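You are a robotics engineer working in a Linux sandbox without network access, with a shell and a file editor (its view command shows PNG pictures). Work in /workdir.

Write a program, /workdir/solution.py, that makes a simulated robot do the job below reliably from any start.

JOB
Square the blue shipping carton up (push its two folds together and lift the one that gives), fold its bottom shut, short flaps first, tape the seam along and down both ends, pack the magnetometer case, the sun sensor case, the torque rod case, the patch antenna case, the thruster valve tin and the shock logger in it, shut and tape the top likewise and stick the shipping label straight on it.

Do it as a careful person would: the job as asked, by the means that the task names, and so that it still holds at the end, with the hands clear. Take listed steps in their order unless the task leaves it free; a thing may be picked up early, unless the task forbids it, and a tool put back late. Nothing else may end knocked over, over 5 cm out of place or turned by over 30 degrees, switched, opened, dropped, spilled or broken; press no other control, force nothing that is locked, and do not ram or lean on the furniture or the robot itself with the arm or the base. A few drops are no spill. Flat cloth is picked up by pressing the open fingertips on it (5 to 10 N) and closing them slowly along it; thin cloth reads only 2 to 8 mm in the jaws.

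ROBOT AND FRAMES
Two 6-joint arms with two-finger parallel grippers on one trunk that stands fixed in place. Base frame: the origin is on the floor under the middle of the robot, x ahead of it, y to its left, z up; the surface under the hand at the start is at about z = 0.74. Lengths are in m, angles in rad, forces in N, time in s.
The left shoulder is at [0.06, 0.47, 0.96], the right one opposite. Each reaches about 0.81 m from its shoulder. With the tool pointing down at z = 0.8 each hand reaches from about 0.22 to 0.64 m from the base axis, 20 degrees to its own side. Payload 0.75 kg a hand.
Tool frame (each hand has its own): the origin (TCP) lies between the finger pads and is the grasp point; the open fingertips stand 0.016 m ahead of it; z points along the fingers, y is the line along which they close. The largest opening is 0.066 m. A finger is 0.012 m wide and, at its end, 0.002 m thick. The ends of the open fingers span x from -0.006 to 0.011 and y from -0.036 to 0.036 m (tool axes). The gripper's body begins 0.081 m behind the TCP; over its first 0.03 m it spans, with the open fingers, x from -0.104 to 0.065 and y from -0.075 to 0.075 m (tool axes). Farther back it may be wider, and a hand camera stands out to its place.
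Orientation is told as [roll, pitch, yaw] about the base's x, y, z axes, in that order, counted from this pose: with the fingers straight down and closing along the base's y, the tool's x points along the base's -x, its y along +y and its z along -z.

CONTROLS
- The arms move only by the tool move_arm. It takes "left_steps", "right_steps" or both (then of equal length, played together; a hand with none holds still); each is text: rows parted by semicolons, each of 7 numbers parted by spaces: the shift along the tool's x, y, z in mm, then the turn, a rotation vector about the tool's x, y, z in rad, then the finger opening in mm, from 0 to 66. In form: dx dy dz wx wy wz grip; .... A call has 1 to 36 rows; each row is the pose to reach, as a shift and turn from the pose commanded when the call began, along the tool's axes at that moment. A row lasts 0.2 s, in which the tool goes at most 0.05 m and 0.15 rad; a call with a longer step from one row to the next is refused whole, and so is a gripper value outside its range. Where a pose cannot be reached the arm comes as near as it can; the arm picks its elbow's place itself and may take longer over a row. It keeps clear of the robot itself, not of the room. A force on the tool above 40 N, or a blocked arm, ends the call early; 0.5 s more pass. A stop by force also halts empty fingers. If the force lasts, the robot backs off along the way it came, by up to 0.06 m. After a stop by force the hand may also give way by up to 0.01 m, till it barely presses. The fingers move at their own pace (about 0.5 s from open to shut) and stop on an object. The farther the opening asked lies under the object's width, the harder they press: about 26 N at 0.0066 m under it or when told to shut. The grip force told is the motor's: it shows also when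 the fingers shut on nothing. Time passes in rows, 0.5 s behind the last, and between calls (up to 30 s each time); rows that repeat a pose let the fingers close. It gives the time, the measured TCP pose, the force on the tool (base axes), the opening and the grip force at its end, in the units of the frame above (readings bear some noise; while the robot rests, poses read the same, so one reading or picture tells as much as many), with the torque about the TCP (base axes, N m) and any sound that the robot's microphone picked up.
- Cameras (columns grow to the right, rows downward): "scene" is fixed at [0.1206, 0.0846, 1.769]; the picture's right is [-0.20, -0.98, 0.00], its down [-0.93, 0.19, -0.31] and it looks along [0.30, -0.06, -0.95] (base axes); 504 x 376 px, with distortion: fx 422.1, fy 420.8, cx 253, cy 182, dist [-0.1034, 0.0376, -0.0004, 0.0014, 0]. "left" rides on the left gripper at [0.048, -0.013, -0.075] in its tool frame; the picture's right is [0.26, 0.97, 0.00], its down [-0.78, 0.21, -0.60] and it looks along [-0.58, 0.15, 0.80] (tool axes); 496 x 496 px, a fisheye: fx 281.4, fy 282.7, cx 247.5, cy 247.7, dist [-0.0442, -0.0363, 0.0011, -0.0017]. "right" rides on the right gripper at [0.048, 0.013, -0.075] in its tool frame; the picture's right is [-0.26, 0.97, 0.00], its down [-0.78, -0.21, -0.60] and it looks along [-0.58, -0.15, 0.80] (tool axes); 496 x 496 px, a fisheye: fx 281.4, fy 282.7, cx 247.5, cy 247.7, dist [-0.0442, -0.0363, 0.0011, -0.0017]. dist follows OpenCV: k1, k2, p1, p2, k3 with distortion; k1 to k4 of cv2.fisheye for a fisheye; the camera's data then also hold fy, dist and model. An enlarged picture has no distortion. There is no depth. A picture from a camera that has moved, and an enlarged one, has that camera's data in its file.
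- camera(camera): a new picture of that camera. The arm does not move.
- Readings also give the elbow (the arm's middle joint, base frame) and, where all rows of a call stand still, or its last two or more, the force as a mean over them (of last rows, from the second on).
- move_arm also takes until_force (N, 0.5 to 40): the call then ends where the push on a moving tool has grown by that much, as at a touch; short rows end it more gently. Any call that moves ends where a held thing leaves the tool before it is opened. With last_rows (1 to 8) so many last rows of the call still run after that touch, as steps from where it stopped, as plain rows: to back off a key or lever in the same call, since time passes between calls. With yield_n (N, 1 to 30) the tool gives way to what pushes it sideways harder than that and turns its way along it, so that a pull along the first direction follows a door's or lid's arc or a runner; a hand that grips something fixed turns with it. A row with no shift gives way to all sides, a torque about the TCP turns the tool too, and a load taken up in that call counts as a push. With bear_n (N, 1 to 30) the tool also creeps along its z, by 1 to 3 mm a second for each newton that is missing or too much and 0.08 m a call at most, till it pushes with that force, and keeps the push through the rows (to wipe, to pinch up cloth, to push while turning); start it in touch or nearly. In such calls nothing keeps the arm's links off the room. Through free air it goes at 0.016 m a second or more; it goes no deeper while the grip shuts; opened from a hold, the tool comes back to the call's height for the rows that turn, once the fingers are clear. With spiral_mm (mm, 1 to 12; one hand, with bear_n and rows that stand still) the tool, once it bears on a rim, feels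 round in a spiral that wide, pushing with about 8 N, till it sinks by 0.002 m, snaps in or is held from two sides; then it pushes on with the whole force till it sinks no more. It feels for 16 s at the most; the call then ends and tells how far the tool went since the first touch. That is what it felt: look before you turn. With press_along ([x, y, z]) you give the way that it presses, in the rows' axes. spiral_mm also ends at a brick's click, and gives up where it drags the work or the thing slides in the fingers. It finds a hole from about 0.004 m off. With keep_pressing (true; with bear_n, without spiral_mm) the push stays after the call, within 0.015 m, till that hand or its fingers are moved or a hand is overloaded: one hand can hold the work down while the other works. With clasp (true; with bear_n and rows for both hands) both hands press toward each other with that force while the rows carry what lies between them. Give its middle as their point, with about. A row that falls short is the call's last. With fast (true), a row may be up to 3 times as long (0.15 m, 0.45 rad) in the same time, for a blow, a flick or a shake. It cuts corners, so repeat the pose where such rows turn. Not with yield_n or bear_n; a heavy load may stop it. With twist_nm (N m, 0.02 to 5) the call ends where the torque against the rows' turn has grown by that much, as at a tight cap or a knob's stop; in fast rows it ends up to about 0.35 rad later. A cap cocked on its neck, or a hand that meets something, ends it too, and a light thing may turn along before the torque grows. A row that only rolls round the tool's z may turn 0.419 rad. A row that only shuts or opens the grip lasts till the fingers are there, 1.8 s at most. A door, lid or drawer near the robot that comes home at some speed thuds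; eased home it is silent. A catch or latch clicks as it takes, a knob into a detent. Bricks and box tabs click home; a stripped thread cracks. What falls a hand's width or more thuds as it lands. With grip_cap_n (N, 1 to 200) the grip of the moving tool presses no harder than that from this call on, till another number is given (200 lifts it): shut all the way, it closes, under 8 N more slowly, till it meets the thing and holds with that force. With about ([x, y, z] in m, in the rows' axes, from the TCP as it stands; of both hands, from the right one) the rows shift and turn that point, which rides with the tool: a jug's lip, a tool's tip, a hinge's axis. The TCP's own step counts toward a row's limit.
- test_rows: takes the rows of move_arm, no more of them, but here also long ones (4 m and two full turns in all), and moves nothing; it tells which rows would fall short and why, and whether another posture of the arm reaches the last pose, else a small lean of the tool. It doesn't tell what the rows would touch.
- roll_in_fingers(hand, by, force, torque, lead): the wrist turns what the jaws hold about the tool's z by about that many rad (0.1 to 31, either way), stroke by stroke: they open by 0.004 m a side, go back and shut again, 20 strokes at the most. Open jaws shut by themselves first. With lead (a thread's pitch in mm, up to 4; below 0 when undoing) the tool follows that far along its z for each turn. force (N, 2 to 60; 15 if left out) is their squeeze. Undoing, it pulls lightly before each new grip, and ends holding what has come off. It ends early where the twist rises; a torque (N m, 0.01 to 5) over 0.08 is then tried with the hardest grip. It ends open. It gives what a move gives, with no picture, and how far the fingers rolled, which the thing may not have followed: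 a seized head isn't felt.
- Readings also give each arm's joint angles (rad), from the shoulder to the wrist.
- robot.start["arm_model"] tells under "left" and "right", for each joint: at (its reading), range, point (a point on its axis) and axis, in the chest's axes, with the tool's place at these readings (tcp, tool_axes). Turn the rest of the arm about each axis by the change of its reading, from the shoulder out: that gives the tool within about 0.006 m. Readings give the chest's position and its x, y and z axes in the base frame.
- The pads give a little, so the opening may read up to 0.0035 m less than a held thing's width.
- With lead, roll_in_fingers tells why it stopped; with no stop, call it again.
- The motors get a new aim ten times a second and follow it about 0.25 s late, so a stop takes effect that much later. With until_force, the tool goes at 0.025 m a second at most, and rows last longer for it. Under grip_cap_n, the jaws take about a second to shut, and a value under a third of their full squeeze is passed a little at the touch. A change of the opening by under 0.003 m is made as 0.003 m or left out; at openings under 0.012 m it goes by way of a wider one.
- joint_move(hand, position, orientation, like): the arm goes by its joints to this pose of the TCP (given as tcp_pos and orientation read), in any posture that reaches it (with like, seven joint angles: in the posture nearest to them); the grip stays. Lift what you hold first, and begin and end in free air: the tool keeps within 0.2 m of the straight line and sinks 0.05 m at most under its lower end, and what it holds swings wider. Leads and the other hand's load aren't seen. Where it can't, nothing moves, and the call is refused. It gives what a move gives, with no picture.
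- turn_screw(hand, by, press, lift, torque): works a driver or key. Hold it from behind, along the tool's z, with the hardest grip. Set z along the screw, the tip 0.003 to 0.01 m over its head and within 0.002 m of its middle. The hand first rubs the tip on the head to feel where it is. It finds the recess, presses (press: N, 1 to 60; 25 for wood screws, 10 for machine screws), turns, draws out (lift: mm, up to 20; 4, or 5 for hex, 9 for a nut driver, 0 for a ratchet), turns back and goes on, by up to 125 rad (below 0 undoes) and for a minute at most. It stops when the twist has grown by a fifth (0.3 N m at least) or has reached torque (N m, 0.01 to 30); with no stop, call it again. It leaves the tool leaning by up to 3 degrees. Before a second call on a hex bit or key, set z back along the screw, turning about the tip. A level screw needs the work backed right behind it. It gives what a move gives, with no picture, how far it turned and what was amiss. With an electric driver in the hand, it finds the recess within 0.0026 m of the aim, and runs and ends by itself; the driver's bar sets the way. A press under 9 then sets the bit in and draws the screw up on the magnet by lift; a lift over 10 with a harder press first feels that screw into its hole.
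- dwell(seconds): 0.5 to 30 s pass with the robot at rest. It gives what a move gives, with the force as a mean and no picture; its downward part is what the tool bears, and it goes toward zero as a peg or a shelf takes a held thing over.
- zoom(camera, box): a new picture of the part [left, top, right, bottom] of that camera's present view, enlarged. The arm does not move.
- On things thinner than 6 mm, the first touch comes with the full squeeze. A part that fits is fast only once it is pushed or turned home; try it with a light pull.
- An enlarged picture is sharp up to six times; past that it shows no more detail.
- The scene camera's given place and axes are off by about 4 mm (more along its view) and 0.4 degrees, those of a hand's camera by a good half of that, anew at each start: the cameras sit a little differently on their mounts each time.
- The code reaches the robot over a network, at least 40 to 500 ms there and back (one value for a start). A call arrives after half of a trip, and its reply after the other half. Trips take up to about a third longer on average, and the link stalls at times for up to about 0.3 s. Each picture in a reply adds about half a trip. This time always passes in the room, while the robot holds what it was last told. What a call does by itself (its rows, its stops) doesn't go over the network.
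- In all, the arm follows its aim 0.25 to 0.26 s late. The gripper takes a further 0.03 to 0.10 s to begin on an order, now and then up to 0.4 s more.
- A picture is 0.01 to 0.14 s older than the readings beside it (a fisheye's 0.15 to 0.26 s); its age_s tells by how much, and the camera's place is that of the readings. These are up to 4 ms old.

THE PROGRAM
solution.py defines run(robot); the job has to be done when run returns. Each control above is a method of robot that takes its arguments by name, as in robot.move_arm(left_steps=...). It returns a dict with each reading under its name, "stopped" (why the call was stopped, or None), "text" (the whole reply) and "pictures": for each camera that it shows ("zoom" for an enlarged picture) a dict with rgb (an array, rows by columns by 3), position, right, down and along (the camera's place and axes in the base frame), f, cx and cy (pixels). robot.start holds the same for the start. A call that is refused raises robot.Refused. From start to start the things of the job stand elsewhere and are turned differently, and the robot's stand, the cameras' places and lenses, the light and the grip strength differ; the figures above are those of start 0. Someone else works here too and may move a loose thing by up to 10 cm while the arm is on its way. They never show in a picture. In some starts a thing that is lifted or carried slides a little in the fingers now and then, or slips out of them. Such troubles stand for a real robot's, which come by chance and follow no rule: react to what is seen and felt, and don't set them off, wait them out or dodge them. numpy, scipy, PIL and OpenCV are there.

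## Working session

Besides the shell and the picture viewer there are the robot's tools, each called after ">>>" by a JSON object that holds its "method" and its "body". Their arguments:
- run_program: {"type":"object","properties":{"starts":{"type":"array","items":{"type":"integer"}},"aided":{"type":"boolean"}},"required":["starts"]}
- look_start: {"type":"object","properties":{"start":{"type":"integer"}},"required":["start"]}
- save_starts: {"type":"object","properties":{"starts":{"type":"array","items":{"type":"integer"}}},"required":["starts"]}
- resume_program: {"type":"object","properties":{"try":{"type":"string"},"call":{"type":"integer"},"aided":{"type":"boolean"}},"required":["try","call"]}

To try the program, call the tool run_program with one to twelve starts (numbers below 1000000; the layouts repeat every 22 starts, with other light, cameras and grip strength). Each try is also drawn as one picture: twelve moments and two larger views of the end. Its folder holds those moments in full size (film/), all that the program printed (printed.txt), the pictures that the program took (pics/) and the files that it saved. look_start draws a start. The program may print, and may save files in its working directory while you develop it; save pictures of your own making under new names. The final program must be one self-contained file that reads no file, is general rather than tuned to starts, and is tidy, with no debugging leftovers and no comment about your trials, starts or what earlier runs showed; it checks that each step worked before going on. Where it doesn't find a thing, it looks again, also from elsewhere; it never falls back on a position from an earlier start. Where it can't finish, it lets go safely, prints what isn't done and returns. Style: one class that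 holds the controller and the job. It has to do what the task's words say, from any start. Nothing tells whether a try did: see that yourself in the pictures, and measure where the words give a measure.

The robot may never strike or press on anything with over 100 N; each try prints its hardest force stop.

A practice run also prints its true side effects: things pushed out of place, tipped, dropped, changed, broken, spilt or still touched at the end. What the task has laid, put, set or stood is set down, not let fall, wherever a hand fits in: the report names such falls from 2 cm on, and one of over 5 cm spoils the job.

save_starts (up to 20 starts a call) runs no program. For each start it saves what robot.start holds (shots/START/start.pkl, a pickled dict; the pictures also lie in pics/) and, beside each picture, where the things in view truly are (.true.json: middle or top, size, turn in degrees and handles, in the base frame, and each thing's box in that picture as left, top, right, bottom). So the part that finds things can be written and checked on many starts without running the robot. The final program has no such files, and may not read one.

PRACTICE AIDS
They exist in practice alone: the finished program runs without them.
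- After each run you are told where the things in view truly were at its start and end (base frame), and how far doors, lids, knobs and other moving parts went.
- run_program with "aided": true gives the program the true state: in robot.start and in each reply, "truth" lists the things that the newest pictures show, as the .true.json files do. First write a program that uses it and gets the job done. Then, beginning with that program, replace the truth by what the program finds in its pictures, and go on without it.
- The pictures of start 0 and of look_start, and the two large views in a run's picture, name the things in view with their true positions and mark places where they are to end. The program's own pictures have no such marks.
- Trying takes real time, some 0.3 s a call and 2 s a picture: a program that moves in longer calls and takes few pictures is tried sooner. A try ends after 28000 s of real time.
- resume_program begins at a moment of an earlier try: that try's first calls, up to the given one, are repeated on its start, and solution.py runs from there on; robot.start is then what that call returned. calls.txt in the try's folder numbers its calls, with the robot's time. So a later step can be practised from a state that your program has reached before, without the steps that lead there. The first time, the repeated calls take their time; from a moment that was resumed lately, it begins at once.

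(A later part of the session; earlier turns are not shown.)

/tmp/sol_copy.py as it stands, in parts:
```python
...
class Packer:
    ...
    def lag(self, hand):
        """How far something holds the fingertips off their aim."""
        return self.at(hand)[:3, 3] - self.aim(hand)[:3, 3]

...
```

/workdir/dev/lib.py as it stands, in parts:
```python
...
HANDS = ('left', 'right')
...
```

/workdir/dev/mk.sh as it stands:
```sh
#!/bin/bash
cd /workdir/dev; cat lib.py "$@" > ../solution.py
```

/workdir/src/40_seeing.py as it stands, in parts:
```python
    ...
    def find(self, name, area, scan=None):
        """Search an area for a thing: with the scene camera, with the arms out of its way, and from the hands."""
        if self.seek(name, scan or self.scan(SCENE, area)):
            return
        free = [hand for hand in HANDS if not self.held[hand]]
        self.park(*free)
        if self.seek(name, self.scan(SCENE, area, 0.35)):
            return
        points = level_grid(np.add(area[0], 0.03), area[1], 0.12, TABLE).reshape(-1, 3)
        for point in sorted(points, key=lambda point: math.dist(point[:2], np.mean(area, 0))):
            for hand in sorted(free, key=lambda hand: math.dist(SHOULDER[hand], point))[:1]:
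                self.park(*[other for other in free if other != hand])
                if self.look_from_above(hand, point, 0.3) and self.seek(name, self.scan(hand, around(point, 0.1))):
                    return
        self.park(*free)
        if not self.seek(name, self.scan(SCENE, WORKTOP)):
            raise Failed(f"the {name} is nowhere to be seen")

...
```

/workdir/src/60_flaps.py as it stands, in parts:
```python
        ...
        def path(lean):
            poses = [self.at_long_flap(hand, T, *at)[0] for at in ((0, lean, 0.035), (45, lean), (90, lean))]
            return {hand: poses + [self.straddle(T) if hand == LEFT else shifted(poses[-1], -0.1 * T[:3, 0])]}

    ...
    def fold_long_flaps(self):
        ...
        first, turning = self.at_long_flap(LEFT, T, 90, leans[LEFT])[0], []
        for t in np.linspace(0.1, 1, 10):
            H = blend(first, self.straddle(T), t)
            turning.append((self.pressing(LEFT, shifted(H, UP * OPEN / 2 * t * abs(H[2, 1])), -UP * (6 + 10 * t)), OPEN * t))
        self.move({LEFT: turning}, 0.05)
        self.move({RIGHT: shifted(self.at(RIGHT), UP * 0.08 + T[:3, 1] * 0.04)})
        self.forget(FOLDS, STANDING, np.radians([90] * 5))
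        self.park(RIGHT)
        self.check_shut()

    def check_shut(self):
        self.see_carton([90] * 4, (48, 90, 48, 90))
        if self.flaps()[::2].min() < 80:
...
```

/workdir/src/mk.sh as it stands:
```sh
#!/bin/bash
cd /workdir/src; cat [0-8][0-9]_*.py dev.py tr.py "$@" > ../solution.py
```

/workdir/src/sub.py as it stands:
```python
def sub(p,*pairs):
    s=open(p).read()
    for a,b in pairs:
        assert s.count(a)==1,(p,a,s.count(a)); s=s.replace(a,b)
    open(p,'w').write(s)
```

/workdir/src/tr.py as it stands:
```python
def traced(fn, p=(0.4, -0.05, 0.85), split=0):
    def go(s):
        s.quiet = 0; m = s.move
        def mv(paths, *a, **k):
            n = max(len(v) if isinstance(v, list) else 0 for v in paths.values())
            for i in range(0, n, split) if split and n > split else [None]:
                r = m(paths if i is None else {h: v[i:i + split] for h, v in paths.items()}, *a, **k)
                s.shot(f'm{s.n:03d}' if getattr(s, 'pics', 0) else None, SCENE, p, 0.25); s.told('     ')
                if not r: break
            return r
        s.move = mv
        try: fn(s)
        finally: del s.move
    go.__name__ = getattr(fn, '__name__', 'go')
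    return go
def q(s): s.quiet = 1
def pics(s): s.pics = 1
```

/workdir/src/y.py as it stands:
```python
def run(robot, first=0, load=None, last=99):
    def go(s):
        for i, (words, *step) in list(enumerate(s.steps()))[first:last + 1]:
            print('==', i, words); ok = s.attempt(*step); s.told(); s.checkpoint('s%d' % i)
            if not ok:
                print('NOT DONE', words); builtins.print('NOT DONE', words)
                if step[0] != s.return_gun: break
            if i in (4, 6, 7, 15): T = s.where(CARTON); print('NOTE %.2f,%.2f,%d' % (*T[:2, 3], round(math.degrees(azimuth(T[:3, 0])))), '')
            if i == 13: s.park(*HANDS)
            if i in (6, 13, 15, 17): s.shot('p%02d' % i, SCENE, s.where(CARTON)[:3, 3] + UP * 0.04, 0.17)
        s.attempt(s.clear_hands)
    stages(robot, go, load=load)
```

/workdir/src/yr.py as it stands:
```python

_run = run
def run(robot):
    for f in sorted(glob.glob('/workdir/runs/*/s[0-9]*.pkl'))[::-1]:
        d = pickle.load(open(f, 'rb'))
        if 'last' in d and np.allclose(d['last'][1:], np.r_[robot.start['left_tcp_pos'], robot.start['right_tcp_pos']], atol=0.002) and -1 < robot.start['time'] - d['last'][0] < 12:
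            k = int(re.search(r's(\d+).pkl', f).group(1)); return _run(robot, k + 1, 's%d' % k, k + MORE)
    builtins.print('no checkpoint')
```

```bash
cd /workdir; cut -c1-175 runs/105_start39/log.txt | grep -v "fit \(mag\|sun\|torque\|thr\|shock\|tape\)" | head -70
```

```text
from /workdir/runs/104_start39/s4.pkl
== go
== 5 shut and tape its bottom
  [146] fit carton scene 0.95 [0.349 0.002 0.876] 89.6 [90.  0.  1.  0.  0.] 
  easiest fold the short flaps 0 {'l': (0.99, [-0.5, 0.0, 2.1, -0.9, 0.9, 0.1])}
  easiest fold the short flaps 0 {'r': (0.99, [0.5, 0.0, 2.1, 0.9, 0.9, -0.0])}
  [150] fit carton left 0.98 [ 0.348 -0.001  0.876] 89.0 [90.  0.  1.  1. -0.] [ 1.1 -0.3  0.4 -2.1  1.   1.2]
  [152] fit carton right 1.02 [0.352 0.    0.876] 89.8 [90.  0.  1.  2.  0.] [-0.8 -0.1 -0.   2.3  0.3 -2.1]
[153] t=344 mv | l [0.351 0.117 0.865] e[ 0 -2  5] F[ 1 -2  5] g60.6 | r [ 0.351 -0.117  0.866] e[1 2 6] F[1 2 7] g60.2/2
[155] t=362 mv | l [0.352 0.098 0.916] e[ 1 -1 -1] F[ 0  0 -4] g60.1 | r [ 0.351 -0.099  0.916] e[ 0 -1 -1] F[ 0  0 -3] g59.7
[156] t=364 mv | l [0.352 0.111 1.006] e[0 1 0] F[ 0 -1 -3] g60.0 | r [ 0.353 -0.112  1.004] e[ 2 -1 -1] F[ 0 -1 -4] g59.6
  [159] fit carton scene 0.95 [0.348 0.001 0.876] 89.8 [89.  1. 86. -1. 85.] 
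  [160] fit patch scene 0.00 [0.372 0.237 0.751] 32.6  
  [162] fit patch scene 0.00 [0.372 0.237 0.751] 32.6  
  easiest hold the carton T {'l': (0.98, [-0.5, 0.3, 1.5, -0.7, 1.1, 1.3])}
  easiest hold the carton T {'r': (0.99, [1.0, 0.1, 1.6, 0.2, 1.2, -0.6])}
  [167] fit carton left 0.90 [ 0.347 -0.005  0.876] 90.4 [89.  1. 86.  0. 85.] [ 1.2 -0.3  0.4 -2.7  1.   1.3]
  [169] fit carton right 0.93 [ 0.347 -0.002  0.876] 90.4 [89.  1. 86.  0. 91.] [-0.8 -0.3 -0.1  2.7  0.6 -1.7]
[170] t=394 mv | l [0.432 0.083 0.982] e[-1  0 -1] F[0 0 2] g40.0 | r [ 0.261 -0.066  0.985] e[0 0 1] F[2 1 3] g39.6
[171] t=395 mv | l [0.432 0.078 0.977] e[-1  0  0] F[-4  4  0] g40.0 | r [ 0.261 -0.063  0.977] e[0 0 0] F[2 1 3] g39.6
[173] t=401 mv | l [ 0.355 -0.041  0.98 ] e[0 1 0] F[-1  6  0] g2.5/28 | r [ 0.332 -0.264  0.98 ] e[ 1 -1  0] F[-5 -3 -3] g2.4/29
[174] t=402 mv | l [ 0.355 -0.041  0.977] e[0 1 0] F[ 2 -1  6] g2.5/29 | r [ 0.333 -0.265  0.978] e[ 2 -1  1] F[ 3 -1 12] g2.4/29
[176] t=407 mv | l [ 0.327 -0.013  1.02 ] e[-1  0 -2] F[ 2 -6  0] g39.5 | r [ 0.347 -0.28   1.034] e[1 0 1] F[-4 -1 -3] g40.4
  [179] fit carton scene 0.93 [ 0.348 -0.156  0.876] 135.4 [90.  2. 86. -0. 91.] 
  easiest fold the long flaps 25 {'l': (0.99, [-0.8, 0.6, 1.0, -0.7, 1.1, 0.1])}
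  easiest fold the long flaps 0 {'r': (0.98, [1.1, -0.6, 2.5, -0.3, 0.6, 2.0])}
  [183] fit carton left 0.97 [ 0.349 -0.158  0.876] 135.2 [90.  1. 86. -0. 91.] [ 1.1 -0.3  0.5 -2.2  1.3  1.3]
  [185] fit carton right 0.89 [ 0.347 -0.159  0.876] 135.4 [90.  1. 86. -1. 91.] [-0.9  0.  -0.3  2.6  0.7 -1.7]
[186] t=441 mv | l [ 0.345 -0.115  0.931] e[-5 -7 19] F[-1 -2 13] g0.0/22 | r [ 0.301 -0.164  0.93 ] e[3 4 8] F[2 5 9] g0.0/20
[187] t=444 mv | l [ 0.349 -0.114  0.931] e[-2 -6 19] F[ 1 -1 12] g0.0/23 | r [ 0.37  -0.232  0.93 ] e[1 4 5] F[2 5 4] g0.0/21
[188] t=447 mv | l [ 0.311 -0.112  0.934] e[11 -8 48] F[ 5 -3 21] g65.5 | r [ 0.37  -0.232  0.93 ] e[1 3 5] F[2 2 2] g0.0/20
[189] t=449 mv | l [ 0.31  -0.112  0.934] e[10 -8 48] F[ 4 -4 26] g65.5 | r [ 0.343 -0.261  1.011] e[2 0 1] F[ 0  1 -4] g0.0/21
  [191] fit carton scene 0.96 [ 0.347 -0.142  0.876] 138.7 [92. 92. 90. 90. 90.] 
  easiest reach the tape gun T {'r': (0.98, [-0.2, 0.2, 2.0, -0.0, 0.9, 2.4])}
[196] t=462 mv | l [ 0.31  -0.112  0.934] e[ 9 -8 48] F[ 4 -3 25] g65.5 | r [ 0.419 -0.527  0.758] e[-2  0 -1] F[0 0 3] g40.0
[199] t=470 mv | l [ 0.31  -0.112  0.934] e[ 9 -8 48] F[ 5 -3 25] g65.5 | r [ 0.464 -0.5    0.891] e[ 0  0 -2] F[-6  0 -4] g21.9/9
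[201] t=476 mv | l [ 0.31  -0.112  0.934] e[ 9 -8 48] F[ 3 -3 25] g65.5 | r [ 0.497 -0.479  0.915] e[1 1 2] F[-8  0 -1] g21.7/29
[202] t=477 mv | l [ 0.31  -0.112  0.934] e[ 9 -8 48] F[ 4 -2 26] g65.5 | r [ 0.489 -0.486  0.943] e[ 1 -1  0] F[ 0  0 -7] g21.7/28
[206] t=492 mv | l [ 0.309 -0.112  0.934] e[ 9 -8 48] F[ 4 -4 25] g65.5 | r [ 0.535 -0.297  1.128] e[ 0 -2  1] F[-8 -1 -8] g21.7/27
  [207] fit carton scene 0.35 [ 0.344 -0.142  0.876] 138.7 [90. 90. 90. 90. 90.] 
  [207] fit carton scene 0.31 [ 0.345 -0.143  0.876] 138.9 [90. 48. 90. 48. 90.] 
  [208] fit carton scene 0.31 [ 0.294 -0.098  0.876] 139.0 [90. 90. 90. 90. 90.] 
  [207] fit carton scene 0.33 [ 0.346 -0.143  0.876] 139.0 [90. 90. 90. 90. 90.] 
  [209] fit carton scene 0.31 [ 0.29  -0.095  0.876] 138.9 [90. 48. 90. 48. 90.] 
  [207] fit carton scene 0.31 [ 0.345 -0.143  0.876] 139.0 [90. 48. 90. 48. 90.] 
  [210] fit carton scene 0.33 [ 0.345 -0.142  0.876] 138.9 [90. 90. 90. 90. 90.] 
  [212] fit carton scene 0.32 [ 0.294 -0.098  0.876] 139.0 [90. 90. 90. 90. 90.] 
  easiest reach the tape gun T {'r': (0.98, [-0.2, 0.2, 2.0, -0.0, 0.9, 2.4])}
  [216] fit carton scene 0.08 [0.451 0.005 0.876] 157.1 [89. 90. 90. 90. 90.] 
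  [221] fit carton left 0.42 [ 0.442 -0.038  0.876] 124.7 [87. 90. 90. 89. 90.] [ 1.1 -0.4  0.4 -2.3  1.1  1.3]
  [232] fit carton left 0.17 [ 0.533 -0.166  0.876] 122.2 [88. 90. 90. 91. 90.] [ 1.1 -0.3  0.5 -2.3  1.1  1.3]
  [237] fit carton left 0.88 [ 0.45  -0.029  0.876] 118.6 [91. 87. 90. 87. 90.] [ 1.1 -0.2  0.5 -2.   1.   1.3]
[239] t=543 mv | l [0.332 0.003 1.041] e[-1 -1  2] F[-1  2  0] g66.0 | r [ 0.616 -0.315  0.951] e[ 1 -1  0] F[-7  1 -3] g21.7/28
[242] t=546 mv | l [0.332 0.003 1.041] e[-1 -1  2] F[-1  1  0] g66.0 | r [ 0.616 -0.308  0.95 ] e[2 0 0] F[ 0 -1 -1] g21.7/28
[243] t=548 mv | l [0.332 0.003 1.04 ] e[-1 -1  2] F[-1  1  0] g66.0 | r [ 0.608 -0.295  0.947] e[ 1 -1 -3] F[ 9 -2 -6] g21.7/28
[244] t=549 mv | l [0.332 0.003 1.04 ] e[-1 -1  1] F[-1  2  0] g66.0 | r [ 0.606 -0.294  0.947] e[ 1 -1 -4] F[10 -1 -6] g21.7/28
[245] t=550 mv | l [0.332 0.003 1.04 ] e[-1 -1  1] F[-1  1 -1] g66.0 | r [ 0.605 -0.291  0.948] e[ 1 -1 -3] F[ 9 -1 -7] g21.7/28
[246] t=551 mv | l [0.332 0.003 1.04 ] e[-1 -1  1] F[-1  1  1] g66.0 | r [ 0.603 -0.289  0.948] e[ 1 -2 -3] F[ 9 -1 -7] g21.7/28
[247] t=552 mv | l [0.332 0.003 1.04 ] e[-1 -1  1] F[-1  2  0] g66.0 | r [ 0.603 -0.286  0.948] e[ 1 -2 -2] F[ 8 -1 -6] g21.7/28
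[248] t=553 mv | l [0.332 0.003 1.04 ] e[-1 -1  1] F[-1  2  0] g66.0 | r [ 0.602 -0.283  0.948] e[ 2 -2 -3] F[10 -1 -6] g21.7/29
[249] t=554 mv | l [0.332 0.003 1.04 ] e[-1 -1  1] F[-1  1 -1] g66.0 | r [ 0.6   -0.281  0.948] e[ 2 -2 -3] F[ 8 -1 -7] g21.7/29
[250] t=555 mv | l [0.332 0.003 1.04 ] e[-1 -1  1] F[-1  2  0] g66.0 | r [ 0.598 -0.278  0.948] e[ 1 -1 -3] F[ 9 -1 -6] g21.7/28
[251] t=556 mv | l [0.332 0.003 1.04 ] e[-1 -1  1] F[ 0  2 -1] g66.0 | r [ 0.596 -0.275  0.948] e[ 1 -2 -3] F[ 8  0 -6] g21.7/28
[252] t=558 mv | l [0.332 0.003 1.04 ] e[-1 -1  1] F[-1  1  0] g66.0 | r [ 0.596 -0.273  0.948] e[ 1 -1 -2] F[ 9 -1 -6] g21.7/28
[253] t=559 mv | l [0.332 0.003 1.04 ] e[-1 -1  1] F[-1  1  0] g66.0 | r [ 0.594 -0.271  0.948] e[ 2 -2 -3] F[ 9  0 -6] g21.7/28
Mishap: the tape gun doesn't meet the carton.
[255] t=568 mv | l [0.15  0.61  1.041] e[ 0 -1 -2] F[2 3 3] g66.0 | r [ 0.591 -0.281  1.012] e[ 1 -1 -1] F[ 1  0 -8] g21.7/29
[256] t=573 mv | l [0.15  0.61  1.041] e[ 0 -1 -2] F[1 2 1] g66.0 | r [ 0.57  -0.224  1.15 ] e[ 2 -1  2] F[ -8  -3 -10] g21.7/28
[258] t=586 mv | l [0.15  0.609 1.041] e[-1 -2 -2] F[2 1 2] g66.0 | r [ 0.472 -0.497  0.945] e[ 0 -2  1] F[ 1 -1 -2] g21.7/28
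[261] t=592 mv | l [0.15  0.609 1.041] e[-1 -2 -2] F[1 1 1] g66.0 | r [ 0.452 -0.509  0.89 ] e[ 2 -1  1] F[ 7  0 -4] g21.7/29
```

```bash
cd /workdir/src; cat > /tmp/e.py <<'E'
import sys; sys.path.insert(0,'/workdir/src')
from sub import sub
sub('65_tape.py',('''        self.check_shut()
''',''))
sub('60_flaps.py',('''        self.check_shut()

    def check_shut(self):
''',''))
sub('40_seeing.py',('''        free = [hand for hand in HANDS if not self.held[hand]]
''','''        free = [hand for hand in HANDS if not self.held[hand] and np.linalg.norm(self.lag(hand)) < 0.015]
'''))
E
python3 /tmp/e.py; echo "MORE = 1" > /tmp/m.py; ./mk.sh y.py yr.py /tmp/m.py; grep -h "^\[.*mv" ../runs/104_start33/log.txt | awk '{print}' | grep -c . ; awk '/^== 5/{p=1} /^== 6/{p=0} p' ../runs/104_start33/log.txt | cut -c1-160 | tail -n 22
```

```text
209
  [214] fit tape right 0.77 [0.091 0.048 1.022] -33.8  [-0.1  0.2 -0.3 -0.5  1.1  2.5]
[215] t=574 mv | l [ 0.35  -0.037  0.931] e[ 2 -5 25] F[-1  4 19] g39.1 | r [0.061 0.075 1.024] e[-1  1 -3] F[-4  8 -5] g21.7/32
[216] t=576 mv | l [ 0.35  -0.037  0.931] e[ 2 -5 25] F[-1  4 19] g39.1 | r [0.074 0.068 1.024] e[ 0  1 -3] F[-4 10 -5] g21.7/33
[217] t=577 mv | l [ 0.35  -0.037  0.931] e[ 2 -5 25] F[-2  4 19] g39.1 | r [0.076 0.066 1.024] e[-1  1 -3] F[-4 10 -5] g21.7/32
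[218] t=578 mv | l [ 0.35  -0.037  0.931] e[ 2 -5 25] F[-2  4 19] g39.2 | r [0.076 0.065 1.024] e[-3  1 -3] F[-5  9 -6] g21.7/32
[219] t=579 mv | l [ 0.35  -0.037  0.931] e[ 2 -5 25] F[ 0  3 18] g39.2 | r [0.077 0.063 1.025] e[-5  1 -2] F[-6  9 -5] g21.7/33
[220] t=581 mv | l [ 0.35  -0.037  0.931] e[ 2 -5 25] F[-1  3 18] g39.2 | r [0.078 0.062 1.024] e[-7  2 -3] F[-7 10 -4] g21.7/32
      <221 rip>
[221] t=582 mv | l [ 0.35  -0.037  0.931] e[ 2 -5 25] F[-1  3 18] g39.2 | r [0.078 0.06  1.024] e[-9  1 -3] F[-8 11 -5] g21.7/32
      <222 rip>
[222] t=583 mv | l [ 0.35  -0.038  0.931] e[ 2 -5 25] F[-2  3 18] g39.2 | r [0.079 0.059 1.024] e[-10   2  -3] F[-8 10 -5] g21.8/32
      <223 rip>
[223] t=586 mv | l [ 0.35  -0.038  0.931] e[ 2 -5 25] F[ 0  3 17] g39.2 | r [0.083 0.058 0.982] e[-10   2  -2] F[-6  4 -2] g22.0/33
[224] t=590 mv | l [ 0.35  -0.038  0.931] e[ 2 -6 25] F[-1  3 19] g39.2 | r [0.084 0.061 1.022] e[-3  2 -1] F[ 0  1 -7] g22.1/33
      <225 snap>
[225] t=594 mv | l [ 0.35  -0.038  0.931] e[ 2 -6 25] F[-1  2 18] g39.2 | r [0.104 0.049 1.159] e[-1  1 -1] F[ 0  0 -7] g22.1/33
[226] t=596 mv | l [ 0.372 -0.005  0.99 ] e[ 0 -1  0] F[-1 -1 -3] g40.0 | r [0.104 0.049 1.16 ] e[-1  1  0] F[ 0  1 -6] g22.1/33
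  easiest hold the carton [0, 10] {'l': (0.98, [-1.4, 0.4, 1.4, 0.6, 0.9, -1.1])}
[229] t=612 mv | l [0.149 0.61  1.041] e[-2 -1 -2] F[1 2 1] g40.0 | r [ 0.516 -0.207  1.151] e[0 0 2] F[-5  0 -6] g21.8/32
  [230] fit carton scene 0.89 [ 0.323 -0.085  0.876] 148.9 [92. 90. 90. 90. 90.] 
 truth ([0.281, -0.158, 0.876], -31.0, 90) fbf=90 lbf=90 bbf=90 lw=92 bw=88 ltf=0 ftf=0 btf=2 rw=92 rbf=91 rtf=0
checkpoint s5 call 231
```

>>> {"method": "resume_program", "body": {"try": "104_start35", "call": 160, "aided": true}}

```text
start 35: the program ran to its end; ended at 402 s after 21 calls; force stops 0; side effects: none; picture: runs/106_start35/film.png
truly, at the start (base frame, m): blue shipping carton middle [0.42, -0.145, 0.742], turned -90.0 degrees; magnetometer case middle [0.44, 0.094, 0.754], turned -1.0 degrees; blue shipping carton inside top [0.375, -0.145, 0.828], turned -90.0 degrees; sun sensor case middle [0.282, 0.02, 0.753], turned 94.0 degrees; torque rod case middle [0.677, -0.176, 0.754], turned 80.0 degrees; patch antenna case middle [0.598, -0.082, 0.751], turned 155.0 degrees; thruster valve tin middle [0.552, 0.23, 0.756], turned 157.0 degrees; shock logger middle [0.469, 0.225, 0.75], turned 51.0 degrees; shipping label middle [0.685, -0.55, 0.815], turned -90.0 degrees; blue shipping carton back wall middle [0.42, -0.315, 0.752], turned to 178.0 degrees (shut 90.0, open 0.0); blue shipping carton back bottom flap middle [0.326, -0.315, 0.752], turned to 0.0 degrees (shut 90.0, open 0.0); blue shipping carton front bottom flap middle [0.326, -0.145, 0.742], turned to 0.0 degrees (shut 90.0, open 0.0); blue shipping carton left wall middle [0.42, -0.11, 0.749], turned to 2.0 degrees (shut 90.0, open 0.0); blue shipping carton left bottom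 flap middle [0.33, -0.11, 0.749], turned to 0.0 degrees (shut 90.0, open 0.0); blue shipping carton back top flap middle [0.514, -0.315, 0.752], turned to 0.0 degrees (shut 90.0, open 0.0); blue shipping carton front top flap middle [0.514, -0.145, 0.742], turned to 0.0 degrees (shut 90.0, open 0.0)
truly, at the end (base frame, m): blue shipping carton middle [0.264, 0.0, 0.876], turned -90.0 degrees; magnetometer case middle [0.338, 0.251, 0.754], turned -39.0 degrees; blue shipping carton inside top [0.351, 0.001, 0.921], turned -90.0 degrees; sun sensor case middle [0.415, 0.351, 0.753], turned -19.0 degrees; torque rod case middle [0.365, -0.499, 0.754], turned -13.0 degrees; patch antenna case middle [0.608, -0.083, 0.751], turned 165.0 degrees; thruster valve tin middle [0.552, 0.23, 0.756], turned 157.0 degrees; shock logger middle [0.469, 0.225, 0.75], turned 51.0 degrees; shipping label middle [0.685, -0.55, 0.815], turned -90.0 degrees; red tape gun middle [0.438, -0.568, 0.769], turned 5.0 degrees
truly, parts that move: blue shipping carton back wall turns from 90 (shut) to 0 (open) degrees: 178 at the start, 45 to 178 on the way, 90.8 at the end; blue shipping carton back bottom flap turns from 90 (shut) to 0 (open) degrees: 0 at the start, 0 to 0 on the way, 0 at the end; blue shipping carton front bottom flap turns from 90 (shut) to 0 (open) degrees: 0 at the start, 0 to 0.1 on the way, 0.1 at the end; blue shipping carton left wall turns from 90 (shut) to 0 (open) degrees: 2 at the start, 2 to 135 on the way, 89.2 at the end; blue shipping carton left bottom flap turns from 90 (shut) to 0 (open) degrees: 0 at the start, 0 to 0 on the way, 0 at the end; blue shipping carton back top flap turns from 90 (shut) to 0 (open) degrees: 0 at the start, 0 to 0.2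 on the way, 0.2 at the end; blue shipping carton front top flap turns from 90 (shut) to 0 (open) degrees: 0 at the start, 0 to 0.1 on the way, 0.1 at the end; blue shipping carton left top flap turns from 90 (shut) to 0 (open) degrees: 0 at the start, 0 to 0 on the way, 0 at the end
```

```bash
cd /workdir/src; ./mk.sh y.py; python3 -c "
import ast;ast.parse(open('/workdir/solution.py').read())"
```

```text
(no output)
```

>>> {"method": "run_program", "body": {"starts": [57,60,61,75,45,48,51,54], "aided": true}}

```text
start 57: the program ran to its end; ended at 1117 s after 448 calls; force stops 0; side effects: none; picture: runs/107_start57/film.png
truly, at the start (base frame, m): blue shipping carton middle [0.42, -0.145, 0.742], turned -90.0 degrees; magnetometer case middle [0.44, 0.094, 0.754], turned -1.0 degrees; blue shipping carton inside top [0.375, -0.145, 0.828], turned -90.0 degrees; sun sensor case middle [0.282, 0.02, 0.753], turned 94.0 degrees; torque rod case middle [0.677, -0.176, 0.754], turned 80.0 degrees; patch antenna case middle [0.598, -0.082, 0.751], turned 155.0 degrees; thruster valve tin middle [0.552, 0.23, 0.756], turned 157.0 degrees; shock logger middle [0.469, 0.225, 0.75], turned 51.0 degrees; shipping label middle [0.685, -0.55, 0.815], turned -90.0 degrees; blue shipping carton front bottom flap middle [0.326, -0.145, 0.742], turned to 0.0 degrees (shut 90.0, open 0.0); blue shipping carton left bottom flap middle [0.33, -0.11, 0.749], turned to 0.0 degrees (shut 90.0, open 0.0); blue shipping carton left wall middle [0.42, -0.11, 0.749], turned to 2.0 degrees (shut 90.0, open 0.0); blue shipping carton back bottom flap middle [0.326, -0.315, 0.752], turned to 0.0 degrees (shut 90.0, open 0.0); blue shipping carton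 back wall middle [0.42, -0.315, 0.752], turned to 178.0 degrees (shut 90.0, open 0.0); blue shipping carton left top flap middle [0.51, -0.11, 0.749], turned to 0.0 degrees (shut 90.0, open 0.0); blue shipping carton front top flap middle [0.514, -0.145, 0.742], turned to 0.0 degrees (shut 90.0, open 0.0)
truly, at the end (base frame, m): blue shipping carton middle [0.437, -0.004, 0.792], turned -89.0 degrees; magnetometer case middle [0.389, -0.073, 0.761], turned 86.0 degrees; blue shipping carton inside top [0.35, -0.004, 0.748], turned -89.0 degrees; sun sensor case middle [0.39, 0.004, 0.758], turned -89.0 degrees; torque rod case middle [0.312, -0.064, 0.761], turned -88.0 degrees; patch antenna case middle [0.388, 0.083, 0.758], turned 178.0 degrees; thruster valve tin middle [0.312, 0.014, 0.761], turned 124.0 degrees; shock logger middle [0.469, 0.225, 0.75], turned 51.0 degrees; shipping label middle [0.685, -0.55, 0.815], turned -90.0 degrees; red tape gun middle [0.43, -0.571, 0.769], turned 5.0 degrees
truly, parts that move: blue shipping carton front bottom flap turns from 90 (shut) to 0 (open) degrees: 0 at the start, -0.3 to 90.3 on the way, 90 at the end; blue shipping carton left bottom flap turns from 90 (shut) to 0 (open) degrees: 0 at the start, 0 to 151.4 on the way, 89.8 at the end; blue shipping carton left wall turns from 90 (shut) to 0 (open) degrees: 2 at the start, 2 to 92.1 on the way, 91.9 at the end; blue shipping carton back bottom flap turns from 90 (shut) to 0 (open) degrees: 0 at the start, -0.2 to 90.3 on the way, 90 at the end; blue shipping carton back wall turns from 90 (shut) to 0 (open) degrees: 178 at the start, 45 to 178 on the way, 88.1 at the end; blue shipping carton left top flap turns from 90 (shut) to 0 (open) degrees: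 0 at the start, 0 to 0 on the way, 0 at the end; blue shipping carton front top flap turns from 90 (shut) to 0 (open) degrees: 0 at the start, -0.3 to 3.2 on the way, 0.2 at the end; blue shipping carton back top flap turns from 90 (shut) to 0 (open) degrees: 0 at the start, -2.1 to 1.6 on the way, 0.8 at the end
NOT DONE pack the shock logger

start 60: the program ran to its end; ended at 1257 s after 729 calls; force stops 0; side effects: none; picture: runs/107_start60/film.png
truly, at the start (base frame, m): magnetometer case middle [0.435, 0.313, 0.754], turned -99.0 degrees; blue shipping carton inside top [0.375, -0.105, 0.828], turned -82.0 degrees; sun sensor case middle [0.38, 0.136, 0.753], turned -87.0 degrees; torque rod case middle [0.483, 0.124, 0.754], turned 68.0 degrees; patch antenna case middle [0.617, -0.072, 0.751], turned 44.0 degrees; thruster valve tin middle [0.297, 0.206, 0.756], turned -136.0 degrees; shock logger middle [0.641, 0.111, 0.75], turned 110.0 degrees; shipping label middle [0.647, -0.507, 0.815], turned -89.0 degrees; blue shipping carton back bottom flap middle [0.348, -0.28, 0.752], turned to 0.0 degrees (shut 90.0, open 0.0); blue shipping carton back wall middle [0.441, -0.267, 0.752], turned to 178.0 degrees (shut 90.0, open 0.0); blue shipping carton front bottom flap middle [0.326, -0.111, 0.742], turned to 0.0 degrees (shut 90.0, open 0.0); blue shipping carton left bottom flap middle [0.325, -0.076, 0.749], turned to 0.0 degrees (shut 90.0, open 0.0); blue shipping carton left wall middle [0.414, -0.064, 0.749], turned to 2.0 degrees (shut 90.0, open 0.0); blue shipping carton back top flap middle [0.534, -0.255, 0.752], turned to 0.0 degrees (shut 90.0, open 0.0); blue shipping carton front top flap middle [0.512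, -0.087, 0.742], turned to 0.0 degrees (shut 90.0, open 0.0); blue shipping carton left top flap middle [0.503, -0.052, 0.749], turned to 0.0 degrees (shut 90.0, open 0.0)
truly, at the end (base frame, m): blue shipping carton middle [0.437, 0.04, 0.792], turned -89.0 degrees; magnetometer case middle [0.389, -0.035, 0.761], turned -93.0 degrees; blue shipping carton inside top [0.35, 0.038, 0.748], turned -89.0 degrees; sun sensor case middle [0.391, 0.049, 0.759], turned -86.0 degrees; torque rod case middle [0.321, -0.021, 0.761], turned 96.0 degrees; patch antenna case middle [0.388, 0.123, 0.758], turned 91.0 degrees; thruster valve tin middle [0.297, 0.206, 0.756], turned -136.0 degrees; shock logger middle [0.641, 0.111, 0.75], turned 110.0 degrees; shipping label middle [0.647, -0.507, 0.815], turned -89.0 degrees; red tape gun middle [0.418, -0.593, 0.769], turned 7.0 degrees
truly, parts that move: blue shipping carton back bottom flap turns from 90 (shut) to 0 (open) degrees: 0 at the start, 0 to 90.3 on the way, 90 at the end; blue shipping carton back wall turns from 90 (shut) to 0 (open) degrees: 178 at the start, 45 to 178 on the way, 88.1 at the end; blue shipping carton front bottom flap turns from 90 (shut) to 0 (open) degrees: 0 at the start, -0.6 to 90.3 on the way, 90.1 at the end; blue shipping carton left bottom flap turns from 90 (shut) to 0 (open) degrees: 0 at the start, 0 to 149.6 on the way, 89.8 at the end; blue shipping carton left wall turns from 90 (shut) to 0 (open) degrees: 2 at the start, 2 to 92.1 on the way, 91.9 at the end; blue shipping carton back top flap turns from 90 (shut) to 0 (open) degrees: 0 at the start, -1.2 to 1.9 on the way, 1.2 at the end; blue shipping carton front top flap turns from 90 (shut) to 0 (open) degrees: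 0 at the start, 0 to 3.6 on the way, 0.4 at the end; blue shipping carton left top flap turns from 90 (shut) to 0 (open) degrees: 0 at the start, 0 to 0 on the way, -0 at the end
NOT DONE pack the thruster valve tin

start 61: the program ran to its end; ended at 1342 s after 538 calls; force stops 0; side effects: none; picture: runs/107_start61/film.png
truly, at the start (base frame, m): blue shipping carton middle [0.501, -0.066, 0.742], turned -78.0 degrees; magnetometer case middle [0.482, 0.399, 0.754], turned 148.0 degrees; blue shipping carton inside top [0.457, -0.075, 0.828], turned -78.0 degrees; sun sensor case middle [0.303, 0.098, 0.753], turned -88.0 degrees; torque rod case middle [0.502, 0.192, 0.754], turned 58.0 degrees; patch antenna case middle [0.373, 0.236, 0.751], turned 124.0 degrees; thruster valve tin middle [0.568, 0.302, 0.756], turned -62.0 degrees; shock logger middle [0.382, 0.395, 0.75], turned -60.0 degrees; shipping label middle [0.682, -0.435, 0.815], turned -72.0 degrees; blue shipping carton left bottom flap middle [0.406, -0.051, 0.749], turned to 0.0 degrees (shut 90.0, open 0.0); blue shipping carton front bottom flap middle [0.409, -0.086, 0.742], turned to 0.0 degrees (shut 90.0, open 0.0); blue shipping carton back bottom flap middle [0.444, -0.252, 0.752], turned to 0.0 degrees (shut 90.0, open 0.0); blue shipping carton left wall middle [0.494, -0.032, 0.749], turned to 2.0 degrees (shut 90.0, open 0.0); blue shipping carton back wall middle [0.536, -0.232, 0.752], turned to 178.0 degrees (shut 90.0, open 0.0); blue shipping carton left top flap middle [0.582, -0.013, 0.749], turned to 0.0 degrees (shut 90.0, open 0.0); blue shipping carton front top flap middle [0.593, -0.047, 0.742], turned to 0.0 degrees (shut 90.0, open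 0.0)
truly, at the end (base frame, m): blue shipping carton middle [0.397, -0.021, 0.792], turned -31.0 degrees; magnetometer case middle [0.43, -0.102, 0.761], turned 147.0 degrees; blue shipping carton inside top [0.353, -0.095, 0.748], turned -31.0 degrees; sun sensor case middle [0.367, -0.057, 0.758], turned 150.0 degrees; torque rod case middle [0.384, -0.155, 0.761], turned 155.0 degrees; patch antenna case middle [0.3, -0.016, 0.758], turned 63.0 degrees; thruster valve tin middle [0.317, -0.122, 0.761], turned -11.0 degrees; shock logger middle [0.261, -0.08, 0.757], turned 145.0 degrees; shipping label middle [0.682, -0.435, 0.815], turned -72.0 degrees; red tape gun middle [0.398, -0.64, 0.767], turned 131.0 degrees
truly, parts that move: blue shipping carton left bottom flap turns from 90 (shut) to 0 (open) degrees: 0 at the start, 0 to 151.2 on the way, 89.7 at the end; blue shipping carton front bottom flap turns from 90 (shut) to 0 (open) degrees: 0 at the start, -0.1 to 90.3 on the way, 90 at the end; blue shipping carton back bottom flap turns from 90 (shut) to 0 (open) degrees: 0 at the start, -0.9 to 90.3 on the way, 90 at the end; blue shipping carton left wall turns from 90 (shut) to 0 (open) degrees: 2 at the start, 2 to 92.1 on the way, 90.6 at the end; blue shipping carton back wall turns from 90 (shut) to 0 (open) degrees: 178 at the start, 45 to 178 on the way, 89.4 at the end; blue shipping carton left top flap turns from 90 (shut) to 0 (open) degrees: 0 at the start, 0 to 143.6 on the way, 88.1 at the end; blue shipping carton front top flap turns from 90 (shut) to 0 (open) degrees: 0 at the start, 0 to 90.3 on the way, 53.3 at the end; blue shipping carton back top flap turns from 90 (shut) to 0 (open) degrees: 0 at the start, -1.3 to 90.3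 on the way, 53.4 at the end
NOT DONE shut and tape the top

start 75: the program ran to its end; ended at 1549 s after 576 calls; force stops 0; side effects: none; picture: runs/107_start75/film.png
truly, at the start (base frame, m): blue shipping carton middle [0.349, -0.078, 0.742], turned -73.0 degrees; magnetometer case middle [0.572, -0.044, 0.754], turned -29.0 degrees; blue shipping carton inside top [0.306, -0.091, 0.828], turned -73.0 degrees; sun sensor case middle [0.438, 0.152, 0.753], turned 23.0 degrees; torque rod case middle [0.387, 0.322, 0.754], turned -88.0 degrees; patch antenna case middle [0.525, 0.331, 0.751], turned 83.0 degrees; thruster valve tin middle [0.591, 0.186, 0.756], turned 72.0 degrees; shock logger middle [0.433, 0.23, 0.75], turned 8.0 degrees; shipping label middle [0.687, -0.4, 0.815], turned -109.0 degrees; blue shipping carton back wall middle [0.397, -0.241, 0.752], turned to 178.0 degrees (shut 90.0, open 0.0); blue shipping carton left wall middle [0.339, -0.044, 0.749], turned to 2.0 degrees (shut 90.0, open 0.0); blue shipping carton back top flap middle [0.487, -0.214, 0.752], turned to 0.0 degrees (shut 90.0, open 0.0); blue shipping carton front top flap middle [0.438, -0.051, 0.742], turned to 0.0 degrees (shut 90.0, open 0.0); blue shipping carton left top flap middle [0.425, -0.018, 0.749], turned to 0.0 degrees (shut 90.0, open 0.0); blue shipping carton back bottom flap middle [0.307, -0.267, 0.752], turned to 0.0 degrees (shut 90.0, open 0.0); blue shipping carton front bottom flap middle [0.259, -0.105, 0.742], turned to 0.0 degrees (shut 90.0, open 0.0)
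truly, at the end (base frame, m): blue shipping carton middle [0.389, -0.023, 0.792], turned -32.0 degrees; blue shipping carton inside top [0.344, -0.097, 0.748], turned -32.0 degrees; sun sensor case middle [0.358, -0.062, 0.758], turned 148.0 degrees; torque rod case middle [0.381, -0.157, 0.761], turned -26.0 degrees; patch antenna case middle [0.297, -0.022, 0.758], turned 66.0 degrees; thruster valve tin middle [0.314, -0.121, 0.759], turned -50.0 degrees; shock logger middle [0.26, -0.08, 0.757], turned -39.0 degrees; shipping label middle [0.315, -0.128, 0.845], turned 58.0 degrees; red tape gun middle [0.431, -0.479, 0.769], turned 14.0 degrees
truly, parts that move: blue shipping carton back wall turns from 90 (shut) to 0 (open) degrees: 178 at the start, 45 to 178 on the way, 89.3 at the end; blue shipping carton left wall turns from 90 (shut) to 0 (open) degrees: 2 at the start, 2 to 92.1 on the way, 90.7 at the end; blue shipping carton back top flap turns from 90 (shut) to 0 (open) degrees: 0 at the start, -2.5 to 90.3 on the way, 89.9 at the end; blue shipping carton front top flap turns from 90 (shut) to 0 (open) degrees: 0 at the start, -0.1 to 90.3 on the way, 90.2 at the end; blue shipping carton left top flap turns from 90 (shut) to 0 (open) degrees: 0 at the start, 0 to 143.6 on the way, 89.9 at the end; blue shipping carton back bottom flap turns from 90 (shut) to 0 (open) degrees: 0 at the start, -0.9 to 90.3 on the way, 90 at the end; blue shipping carton front bottom flap turns from 90 (shut) to 0 (open) degrees: 0 at the start, -0.2 to 90.3 on the way, 90 at the end; blue shipping carton left bottom flap turns from 90 (shut) to 0 (open) degrees: 0 at the start, 0 to 150.8 on the way, 89.7 at the end

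start 45: the program ran to its end; ended at 1544 s after 595 calls; force stops 0; side effects: none; picture: runs/107_start45/film.png
truly, at the start (base frame, m): blue shipping carton middle [0.402, -0.064, 0.742], turned -87.0 degrees; magnetometer case middle [0.589, 0.076, 0.754], turned 91.0 degrees; blue shipping carton inside top [0.357, -0.066, 0.828], turned -87.0 degrees; sun sensor case middle [0.314, 0.209, 0.753], turned -7.0 degrees; torque rod case middle [0.447, 0.349, 0.754], turned 1.0 degrees; patch antenna case middle [0.415, 0.176, 0.751], turned 110.0 degrees; thruster valve tin middle [0.501, 0.226, 0.756], turned -138.0 degrees; shock logger middle [0.32, 0.351, 0.75], turned 152.0 degrees; shipping label middle [0.679, -0.469, 0.815], turned -72.0 degrees; blue shipping carton back bottom flap middle [0.318, -0.239, 0.752], turned to 0.0 degrees (shut 90.0, open 0.0); blue shipping carton front bottom flap middle [0.308, -0.069, 0.742], turned to 0.0 degrees (shut 90.0, open 0.0); blue shipping carton left bottom flap middle [0.31, -0.034, 0.749], turned to 0.0 degrees (shut 90.0, open 0.0); blue shipping carton back wall middle [0.412, -0.233, 0.752], turned to 178.0 degrees (shut 90.0, open 0.0); blue shipping carton left wall middle [0.4, -0.029, 0.749], turned to 2.0 degrees (shut 90.0, open 0.0); blue shipping carton back top flap middle [0.505, -0.228, 0.752], turned to 0.0 degrees (shut 90.0, open 0.0); blue shipping carton front top flap middle [0.496, -0.058, 0.742], turned to 0.0 degrees (shut 90.0, open 0.0)
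truly, at the end (base frame, m): blue shipping carton middle [0.395, -0.027, 0.792], turned -31.0 degrees; magnetometer case middle [0.432, -0.108, 0.761], turned 150.0 degrees; blue shipping carton inside top [0.35, -0.101, 0.748], turned -31.0 degrees; sun sensor case middle [0.367, -0.068, 0.758], turned -31.0 degrees; torque rod case middle [0.385, -0.162, 0.761], turned 155.0 degrees; patch antenna case middle [0.3, -0.026, 0.758], turned 65.0 degrees; thruster valve tin middle [0.319, -0.126, 0.759], turned -86.0 degrees; shock logger middle [0.266, -0.089, 0.757], turned 143.0 degrees; shipping label middle [0.329, -0.132, 0.845], turned 60.0 degrees; red tape gun middle [0.434, -0.492, 0.769], turned 21.0 degrees
truly, parts that move: blue shipping carton back bottom flap turns from 90 (shut) to 0 (open) degrees: 0 at the start, -0.2 to 90.3 on the way, 90 at the end; blue shipping carton front bottom flap turns from 90 (shut) to 0 (open) degrees: 0 at the start, -0.2 to 90.3 on the way, 90 at the end; blue shipping carton left bottom flap turns from 90 (shut) to 0 (open) degrees: 0 at the start, 0 to 149.6 on the way, 89.7 at the end; blue shipping carton back wall turns from 90 (shut) to 0 (open) degrees: 178 at the start, 45 to 178 on the way, 89.3 at the end; blue shipping carton left wall turns from 90 (shut) to 0 (open) degrees: 2 at the start, 2 to 92.1 on the way, 90.7 at the end; blue shipping carton back top flap turns from 90 (shut) to 0 (open) degrees: 0 at the start, -1.3 to 90.3 on the way, 90 at the end; blue shipping carton front top flap turns from 90 (shut) to 0 (open) degrees: 0 at the start, -0.1 to 90.3 on the way, 90.2 at the end; blue shipping carton left top flap turns from 90 (shut) to 0 (open) degrees: 0 at the start, 0 to 143.6 on the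 way, 89.9 at the end

start 48: the program ran to its end; ended at 1421 s after 554 calls; force stops 0; side effects: none; picture: runs/107_start48/film.png
truly, at the start (base frame, m): blue shipping carton middle [0.355, 0.014, 0.742], turned -77.0 degrees; magnetometer case middle [0.452, 0.347, 0.754], turned 130.0 degrees; blue shipping carton inside top [0.311, 0.004, 0.828], turned -77.0 degrees; sun sensor case middle [0.295, 0.361, 0.753], turned -83.0 degrees; torque rod case middle [0.651, 0.191, 0.754], turned -94.0 degrees; patch antenna case middle [0.435, 0.251, 0.751], turned -99.0 degrees; thruster valve tin middle [0.584, 0.301, 0.756], turned -6.0 degrees; shock logger middle [0.367, 0.467, 0.75], turned 113.0 degrees; shipping label middle [0.728, -0.36, 0.815], turned -74.0 degrees; blue shipping carton left bottom flap middle [0.259, 0.028, 0.749], turned to 0.0 degrees (shut 90.0, open 0.0); blue shipping carton front bottom flap middle [0.263, -0.007, 0.742], turned to 0.0 degrees (shut 90.0, open 0.0); blue shipping carton left wall middle [0.347, 0.048, 0.749], turned to 2.0 degrees (shut 90.0, open 0.0); blue shipping carton back bottom flap middle [0.301, -0.173, 0.752], turned to 0.0 degrees (shut 90.0, open 0.0); blue shipping carton left top flap middle [0.435, 0.068, 0.749], turned to 0.0 degrees (shut 90.0, open 0.0); blue shipping carton back wall middle [0.392, -0.152, 0.752], turned to 178.0 degrees (shut 90.0, open 0.0); blue shipping carton front top flap middle [0.446, 0.034, 0.742], turned to 0.0 degrees (shut 90.0, open 0.0)
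truly, at the end (base frame, m): blue shipping carton middle [0.391, -0.024, 0.792], turned -31.0 degrees; magnetometer case middle [0.434, -0.105, 0.761], turned 144.0 degrees; blue shipping carton inside top [0.346, -0.098, 0.748], turned -31.0 degrees; sun sensor case middle [0.362, -0.06, 0.758], turned 150.0 degrees; torque rod case middle [0.385, -0.159, 0.761], turned -25.0 degrees; patch antenna case middle [0.296, -0.023, 0.758], turned -116.0 degrees; thruster valve tin middle [0.312, -0.127, 0.761], turned 45.0 degrees; shock logger middle [0.262, -0.083, 0.757], turned -36.0 degrees; shipping label middle [0.32, -0.129, 0.845], turned 60.0 degrees
truly, parts that move: blue shipping carton left bottom flap turns from 90 (shut) to 0 (open) degrees: 0 at the start, 0 to 150.1 on the way, 89.7 at the end; blue shipping carton front bottom flap turns from 90 (shut) to 0 (open) degrees: 0 at the start, -0.1 to 90.3 on the way, 90 at the end; blue shipping carton left wall turns from 90 (shut) to 0 (open) degrees: 2 at the start, 2 to 92.1 on the way, 90.7 at the end; blue shipping carton back bottom flap turns from 90 (shut) to 0 (open) degrees: 0 at the start, -0.1 to 90.3 on the way, 90 at the end; blue shipping carton left top flap turns from 90 (shut) to 0 (open) degrees: 0 at the start, 0 to 143.6 on the way, 89.9 at the end; blue shipping carton back wall turns from 90 (shut) to 0 (open) degrees: 178 at the start, 45 to 178 on the way, 89.3 at the end; blue shipping carton front top flap turns from 90 (shut) to 0 (open) degrees: 0 at the start, -0.5 to 90.3 on the way, 90.2 at the end; blue shipping carton back top flap turns from 90 (shut) to 0 (open) degrees: 0 at the start, -0.7 to 90.3 on the way, 90 at the end

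start 51: the program ran to its end; ended at 1474 s after 552 calls; force stops 0; side effects: none; picture: runs/107_start51/film.png
truly, at the start (base frame, m): blue shipping carton middle [0.379, 0.074, 0.742], turned -55.0 degrees; magnetometer case middle [0.307, 0.267, 0.754], turned -166.0 degrees; blue shipping carton inside top [0.342, 0.048, 0.828], turned -55.0 degrees; sun sensor case middle [0.552, 0.356, 0.753], turned 92.0 degrees; torque rod case middle [0.553, 0.222, 0.754], turned 79.0 degrees; patch antenna case middle [0.644, 0.179, 0.751], turned -129.0 degrees; thruster valve tin middle [0.355, 0.476, 0.756], turned 112.0 degrees; shock logger middle [0.287, 0.362, 0.75], turned 60.0 degrees; shipping label middle [0.67, -0.312, 0.815], turned -101.0 degrees; blue shipping carton front bottom flap middle [0.301, 0.02, 0.742], turned to 0.0 degrees (shut 90.0, open 0.0); blue shipping carton left bottom flap middle [0.285, 0.051, 0.749], turned to 0.0 degrees (shut 90.0, open 0.0); blue shipping carton left wall middle [0.359, 0.103, 0.749], turned to 2.0 degrees (shut 90.0, open 0.0); blue shipping carton back bottom flap middle [0.398, -0.119, 0.752], turned to 0.0 degrees (shut 90.0, open 0.0); blue shipping carton back wall middle [0.475, -0.066, 0.752], turned to 178.0 degrees (shut 90.0, open 0.0); blue shipping carton left top flap middle [0.433, 0.154, 0.749], turned to 0.0 degrees (shut 90.0, open 0.0); blue shipping carton front top flap middle [0.456, 0.127, 0.742], turned to 0.0 degrees (shut 90.0, open 0.0)
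truly, at the end (base frame, m): blue shipping carton middle [0.383, -0.026, 0.792], turned -30.0 degrees; magnetometer case middle [0.424, -0.105, 0.761], turned -34.0 degrees; blue shipping carton inside top [0.34, -0.101, 0.748], turned -30.0 degrees; sun sensor case middle [0.352, -0.063, 0.758], turned -30.0 degrees; torque rod case middle [0.379, -0.161, 0.761], turned 157.0 degrees; patch antenna case middle [0.286, -0.023, 0.758], turned 62.0 degrees; thruster valve tin middle [0.306, -0.126, 0.761], turned 166.0 degrees; shock logger middle [0.253, -0.09, 0.757], turned -27.0 degrees; shipping label middle [0.312, -0.133, 0.845], turned 60.0 degrees
truly, parts that move: blue shipping carton front bottom flap turns from 90 (shut) to 0 (open) degrees: 0 at the start, 0 to 90.3 on the way, 90 at the end; blue shipping carton left bottom flap turns from 90 (shut) to 0 (open) degrees: 0 at the start, 0 to 152.4 on the way, 89.7 at the end; blue shipping carton left wall turns from 90 (shut) to 0 (open) degrees: 2 at the start, 2 to 92.1 on the way, 90.7 at the end; blue shipping carton back bottom flap turns from 90 (shut) to 0 (open) degrees: 0 at the start, -1.2 to 90.3 on the way, 90 at the end; blue shipping carton back wall turns from 90 (shut) to 0 (open) degrees: 178 at the start, 45 to 178 on the way, 89.3 at the end; blue shipping carton left top flap turns from 90 (shut) to 0 (open) degrees: 0 at the start, 0 to 143.6 on the way, 89.9 at the end; blue shipping carton front top flap turns from 90 (shut) to 0 (open) degrees: 0 at the start, -0.7 to 90.3 on the way, 90.2 at the end; blue shipping carton back top flap turns from 90 (shut) to 0 (open) degrees: 0 at the start, -1.6 to 90.3 on the way, 90 at the end

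start 54: the program ran to its end; ended at 1459 s after 584 calls; force stops 0; side effects: none; picture: runs/107_start54/film.png
truly, at the start (base frame, m): blue shipping carton middle [0.355, -0.074, 0.742], turned -84.0 degrees; magnetometer case middle [0.652, -0.114, 0.754], turned -83.0 degrees; blue shipping carton inside top [0.311, -0.079, 0.828], turned -84.0 degrees; sun sensor case middle [0.372, 0.159, 0.753], turned -116.0 degrees; torque rod case middle [0.545, 0.074, 0.754], turned -58.0 degrees; patch antenna case middle [0.473, 0.323, 0.751], turned 87.0 degrees; thruster valve tin middle [0.65, 0.142, 0.756], turned 45.0 degrees; shock logger middle [0.539, 0.188, 0.75], turned -88.0 degrees; shipping label middle [0.681, -0.489, 0.815], turned -106.0 degrees; blue shipping carton back wall middle [0.374, -0.243, 0.752], turned to 178.0 degrees (shut 90.0, open 0.0); blue shipping carton back top flap middle [0.467, -0.233, 0.752], turned to 0.0 degrees (shut 90.0, open 0.0); blue shipping carton back bottom flap middle [0.28, -0.253, 0.752], turned to 0.0 degrees (shut 90.0, open 0.0); blue shipping carton left wall middle [0.352, -0.039, 0.749], turned to 2.0 degrees (shut 90.0, open 0.0); blue shipping carton front top flap middle [0.449, -0.064, 0.742], turned to 0.0 degrees (shut 90.0, open 0.0); blue shipping carton left top flap middle [0.441, -0.03, 0.749], turned to 0.0 degrees (shut 90.0, open 0.0); blue shipping carton front bottom flap middle [0.262, -0.084, 0.742], turned to 0.0 degrees (shut 90.0, open 0.0)
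truly, at the end (base frame, m): blue shipping carton middle [0.395, -0.033, 0.792], turned -33.0 degrees; magnetometer case middle [0.427, -0.11, 0.761], turned 144.0 degrees; blue shipping carton inside top [0.348, -0.106, 0.748], turned -33.0 degrees; sun sensor case middle [0.365, -0.068, 0.758], turned 147.0 degrees; torque rod case middle [0.383, -0.164, 0.761], turned -30.0 degrees; patch antenna case middle [0.301, -0.027, 0.758], turned 63.0 degrees; thruster valve tin middle [0.311, -0.123, 0.762], turned 21.0 degrees; shock logger middle [0.266, -0.087, 0.757], turned 148.0 degrees; shipping label middle [0.324, -0.135, 0.845], turned 58.0 degrees; red tape gun middle [0.438, -0.488, 0.769], turned 15.0 degrees
truly, parts that move: blue shipping carton back wall turns from 90 (shut) to 0 (open) degrees: 178 at the start, 45 to 178 on the way, 89.1 at the end; blue shipping carton back top flap turns from 90 (shut) to 0 (open) degrees: 0 at the start, -1.6 to 90.4 on the way, 90.1 at the end; blue shipping carton back bottom flap turns from 90 (shut) to 0 (open) degrees: 0 at the start, -0.1 to 90.3 on the way, 90 at the end; blue shipping carton left wall turns from 90 (shut) to 0 (open) degrees: 2 at the start, 2 to 92.1 on the way, 90.9 at the end; blue shipping carton front top flap turns from 90 (shut) to 0 (open) degrees: 0 at the start, 0 to 90.3 on the way, 90 at the end; blue shipping carton left top flap turns from 90 (shut) to 0 (open) degrees: 0 at the start, 0 to 143.6 on the way, 89.8 at the end; blue shipping carton front bottom flap turns from 90 (shut) to 0 (open) degrees: 0 at the start, 0 to 90.3 on the way, 90 at the end; blue shipping carton left bottom flap turns from 90 (shut) to 0 (open) degrees: 0 at the start, 0 to 148.8 on the way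, 89.7 at the end
```

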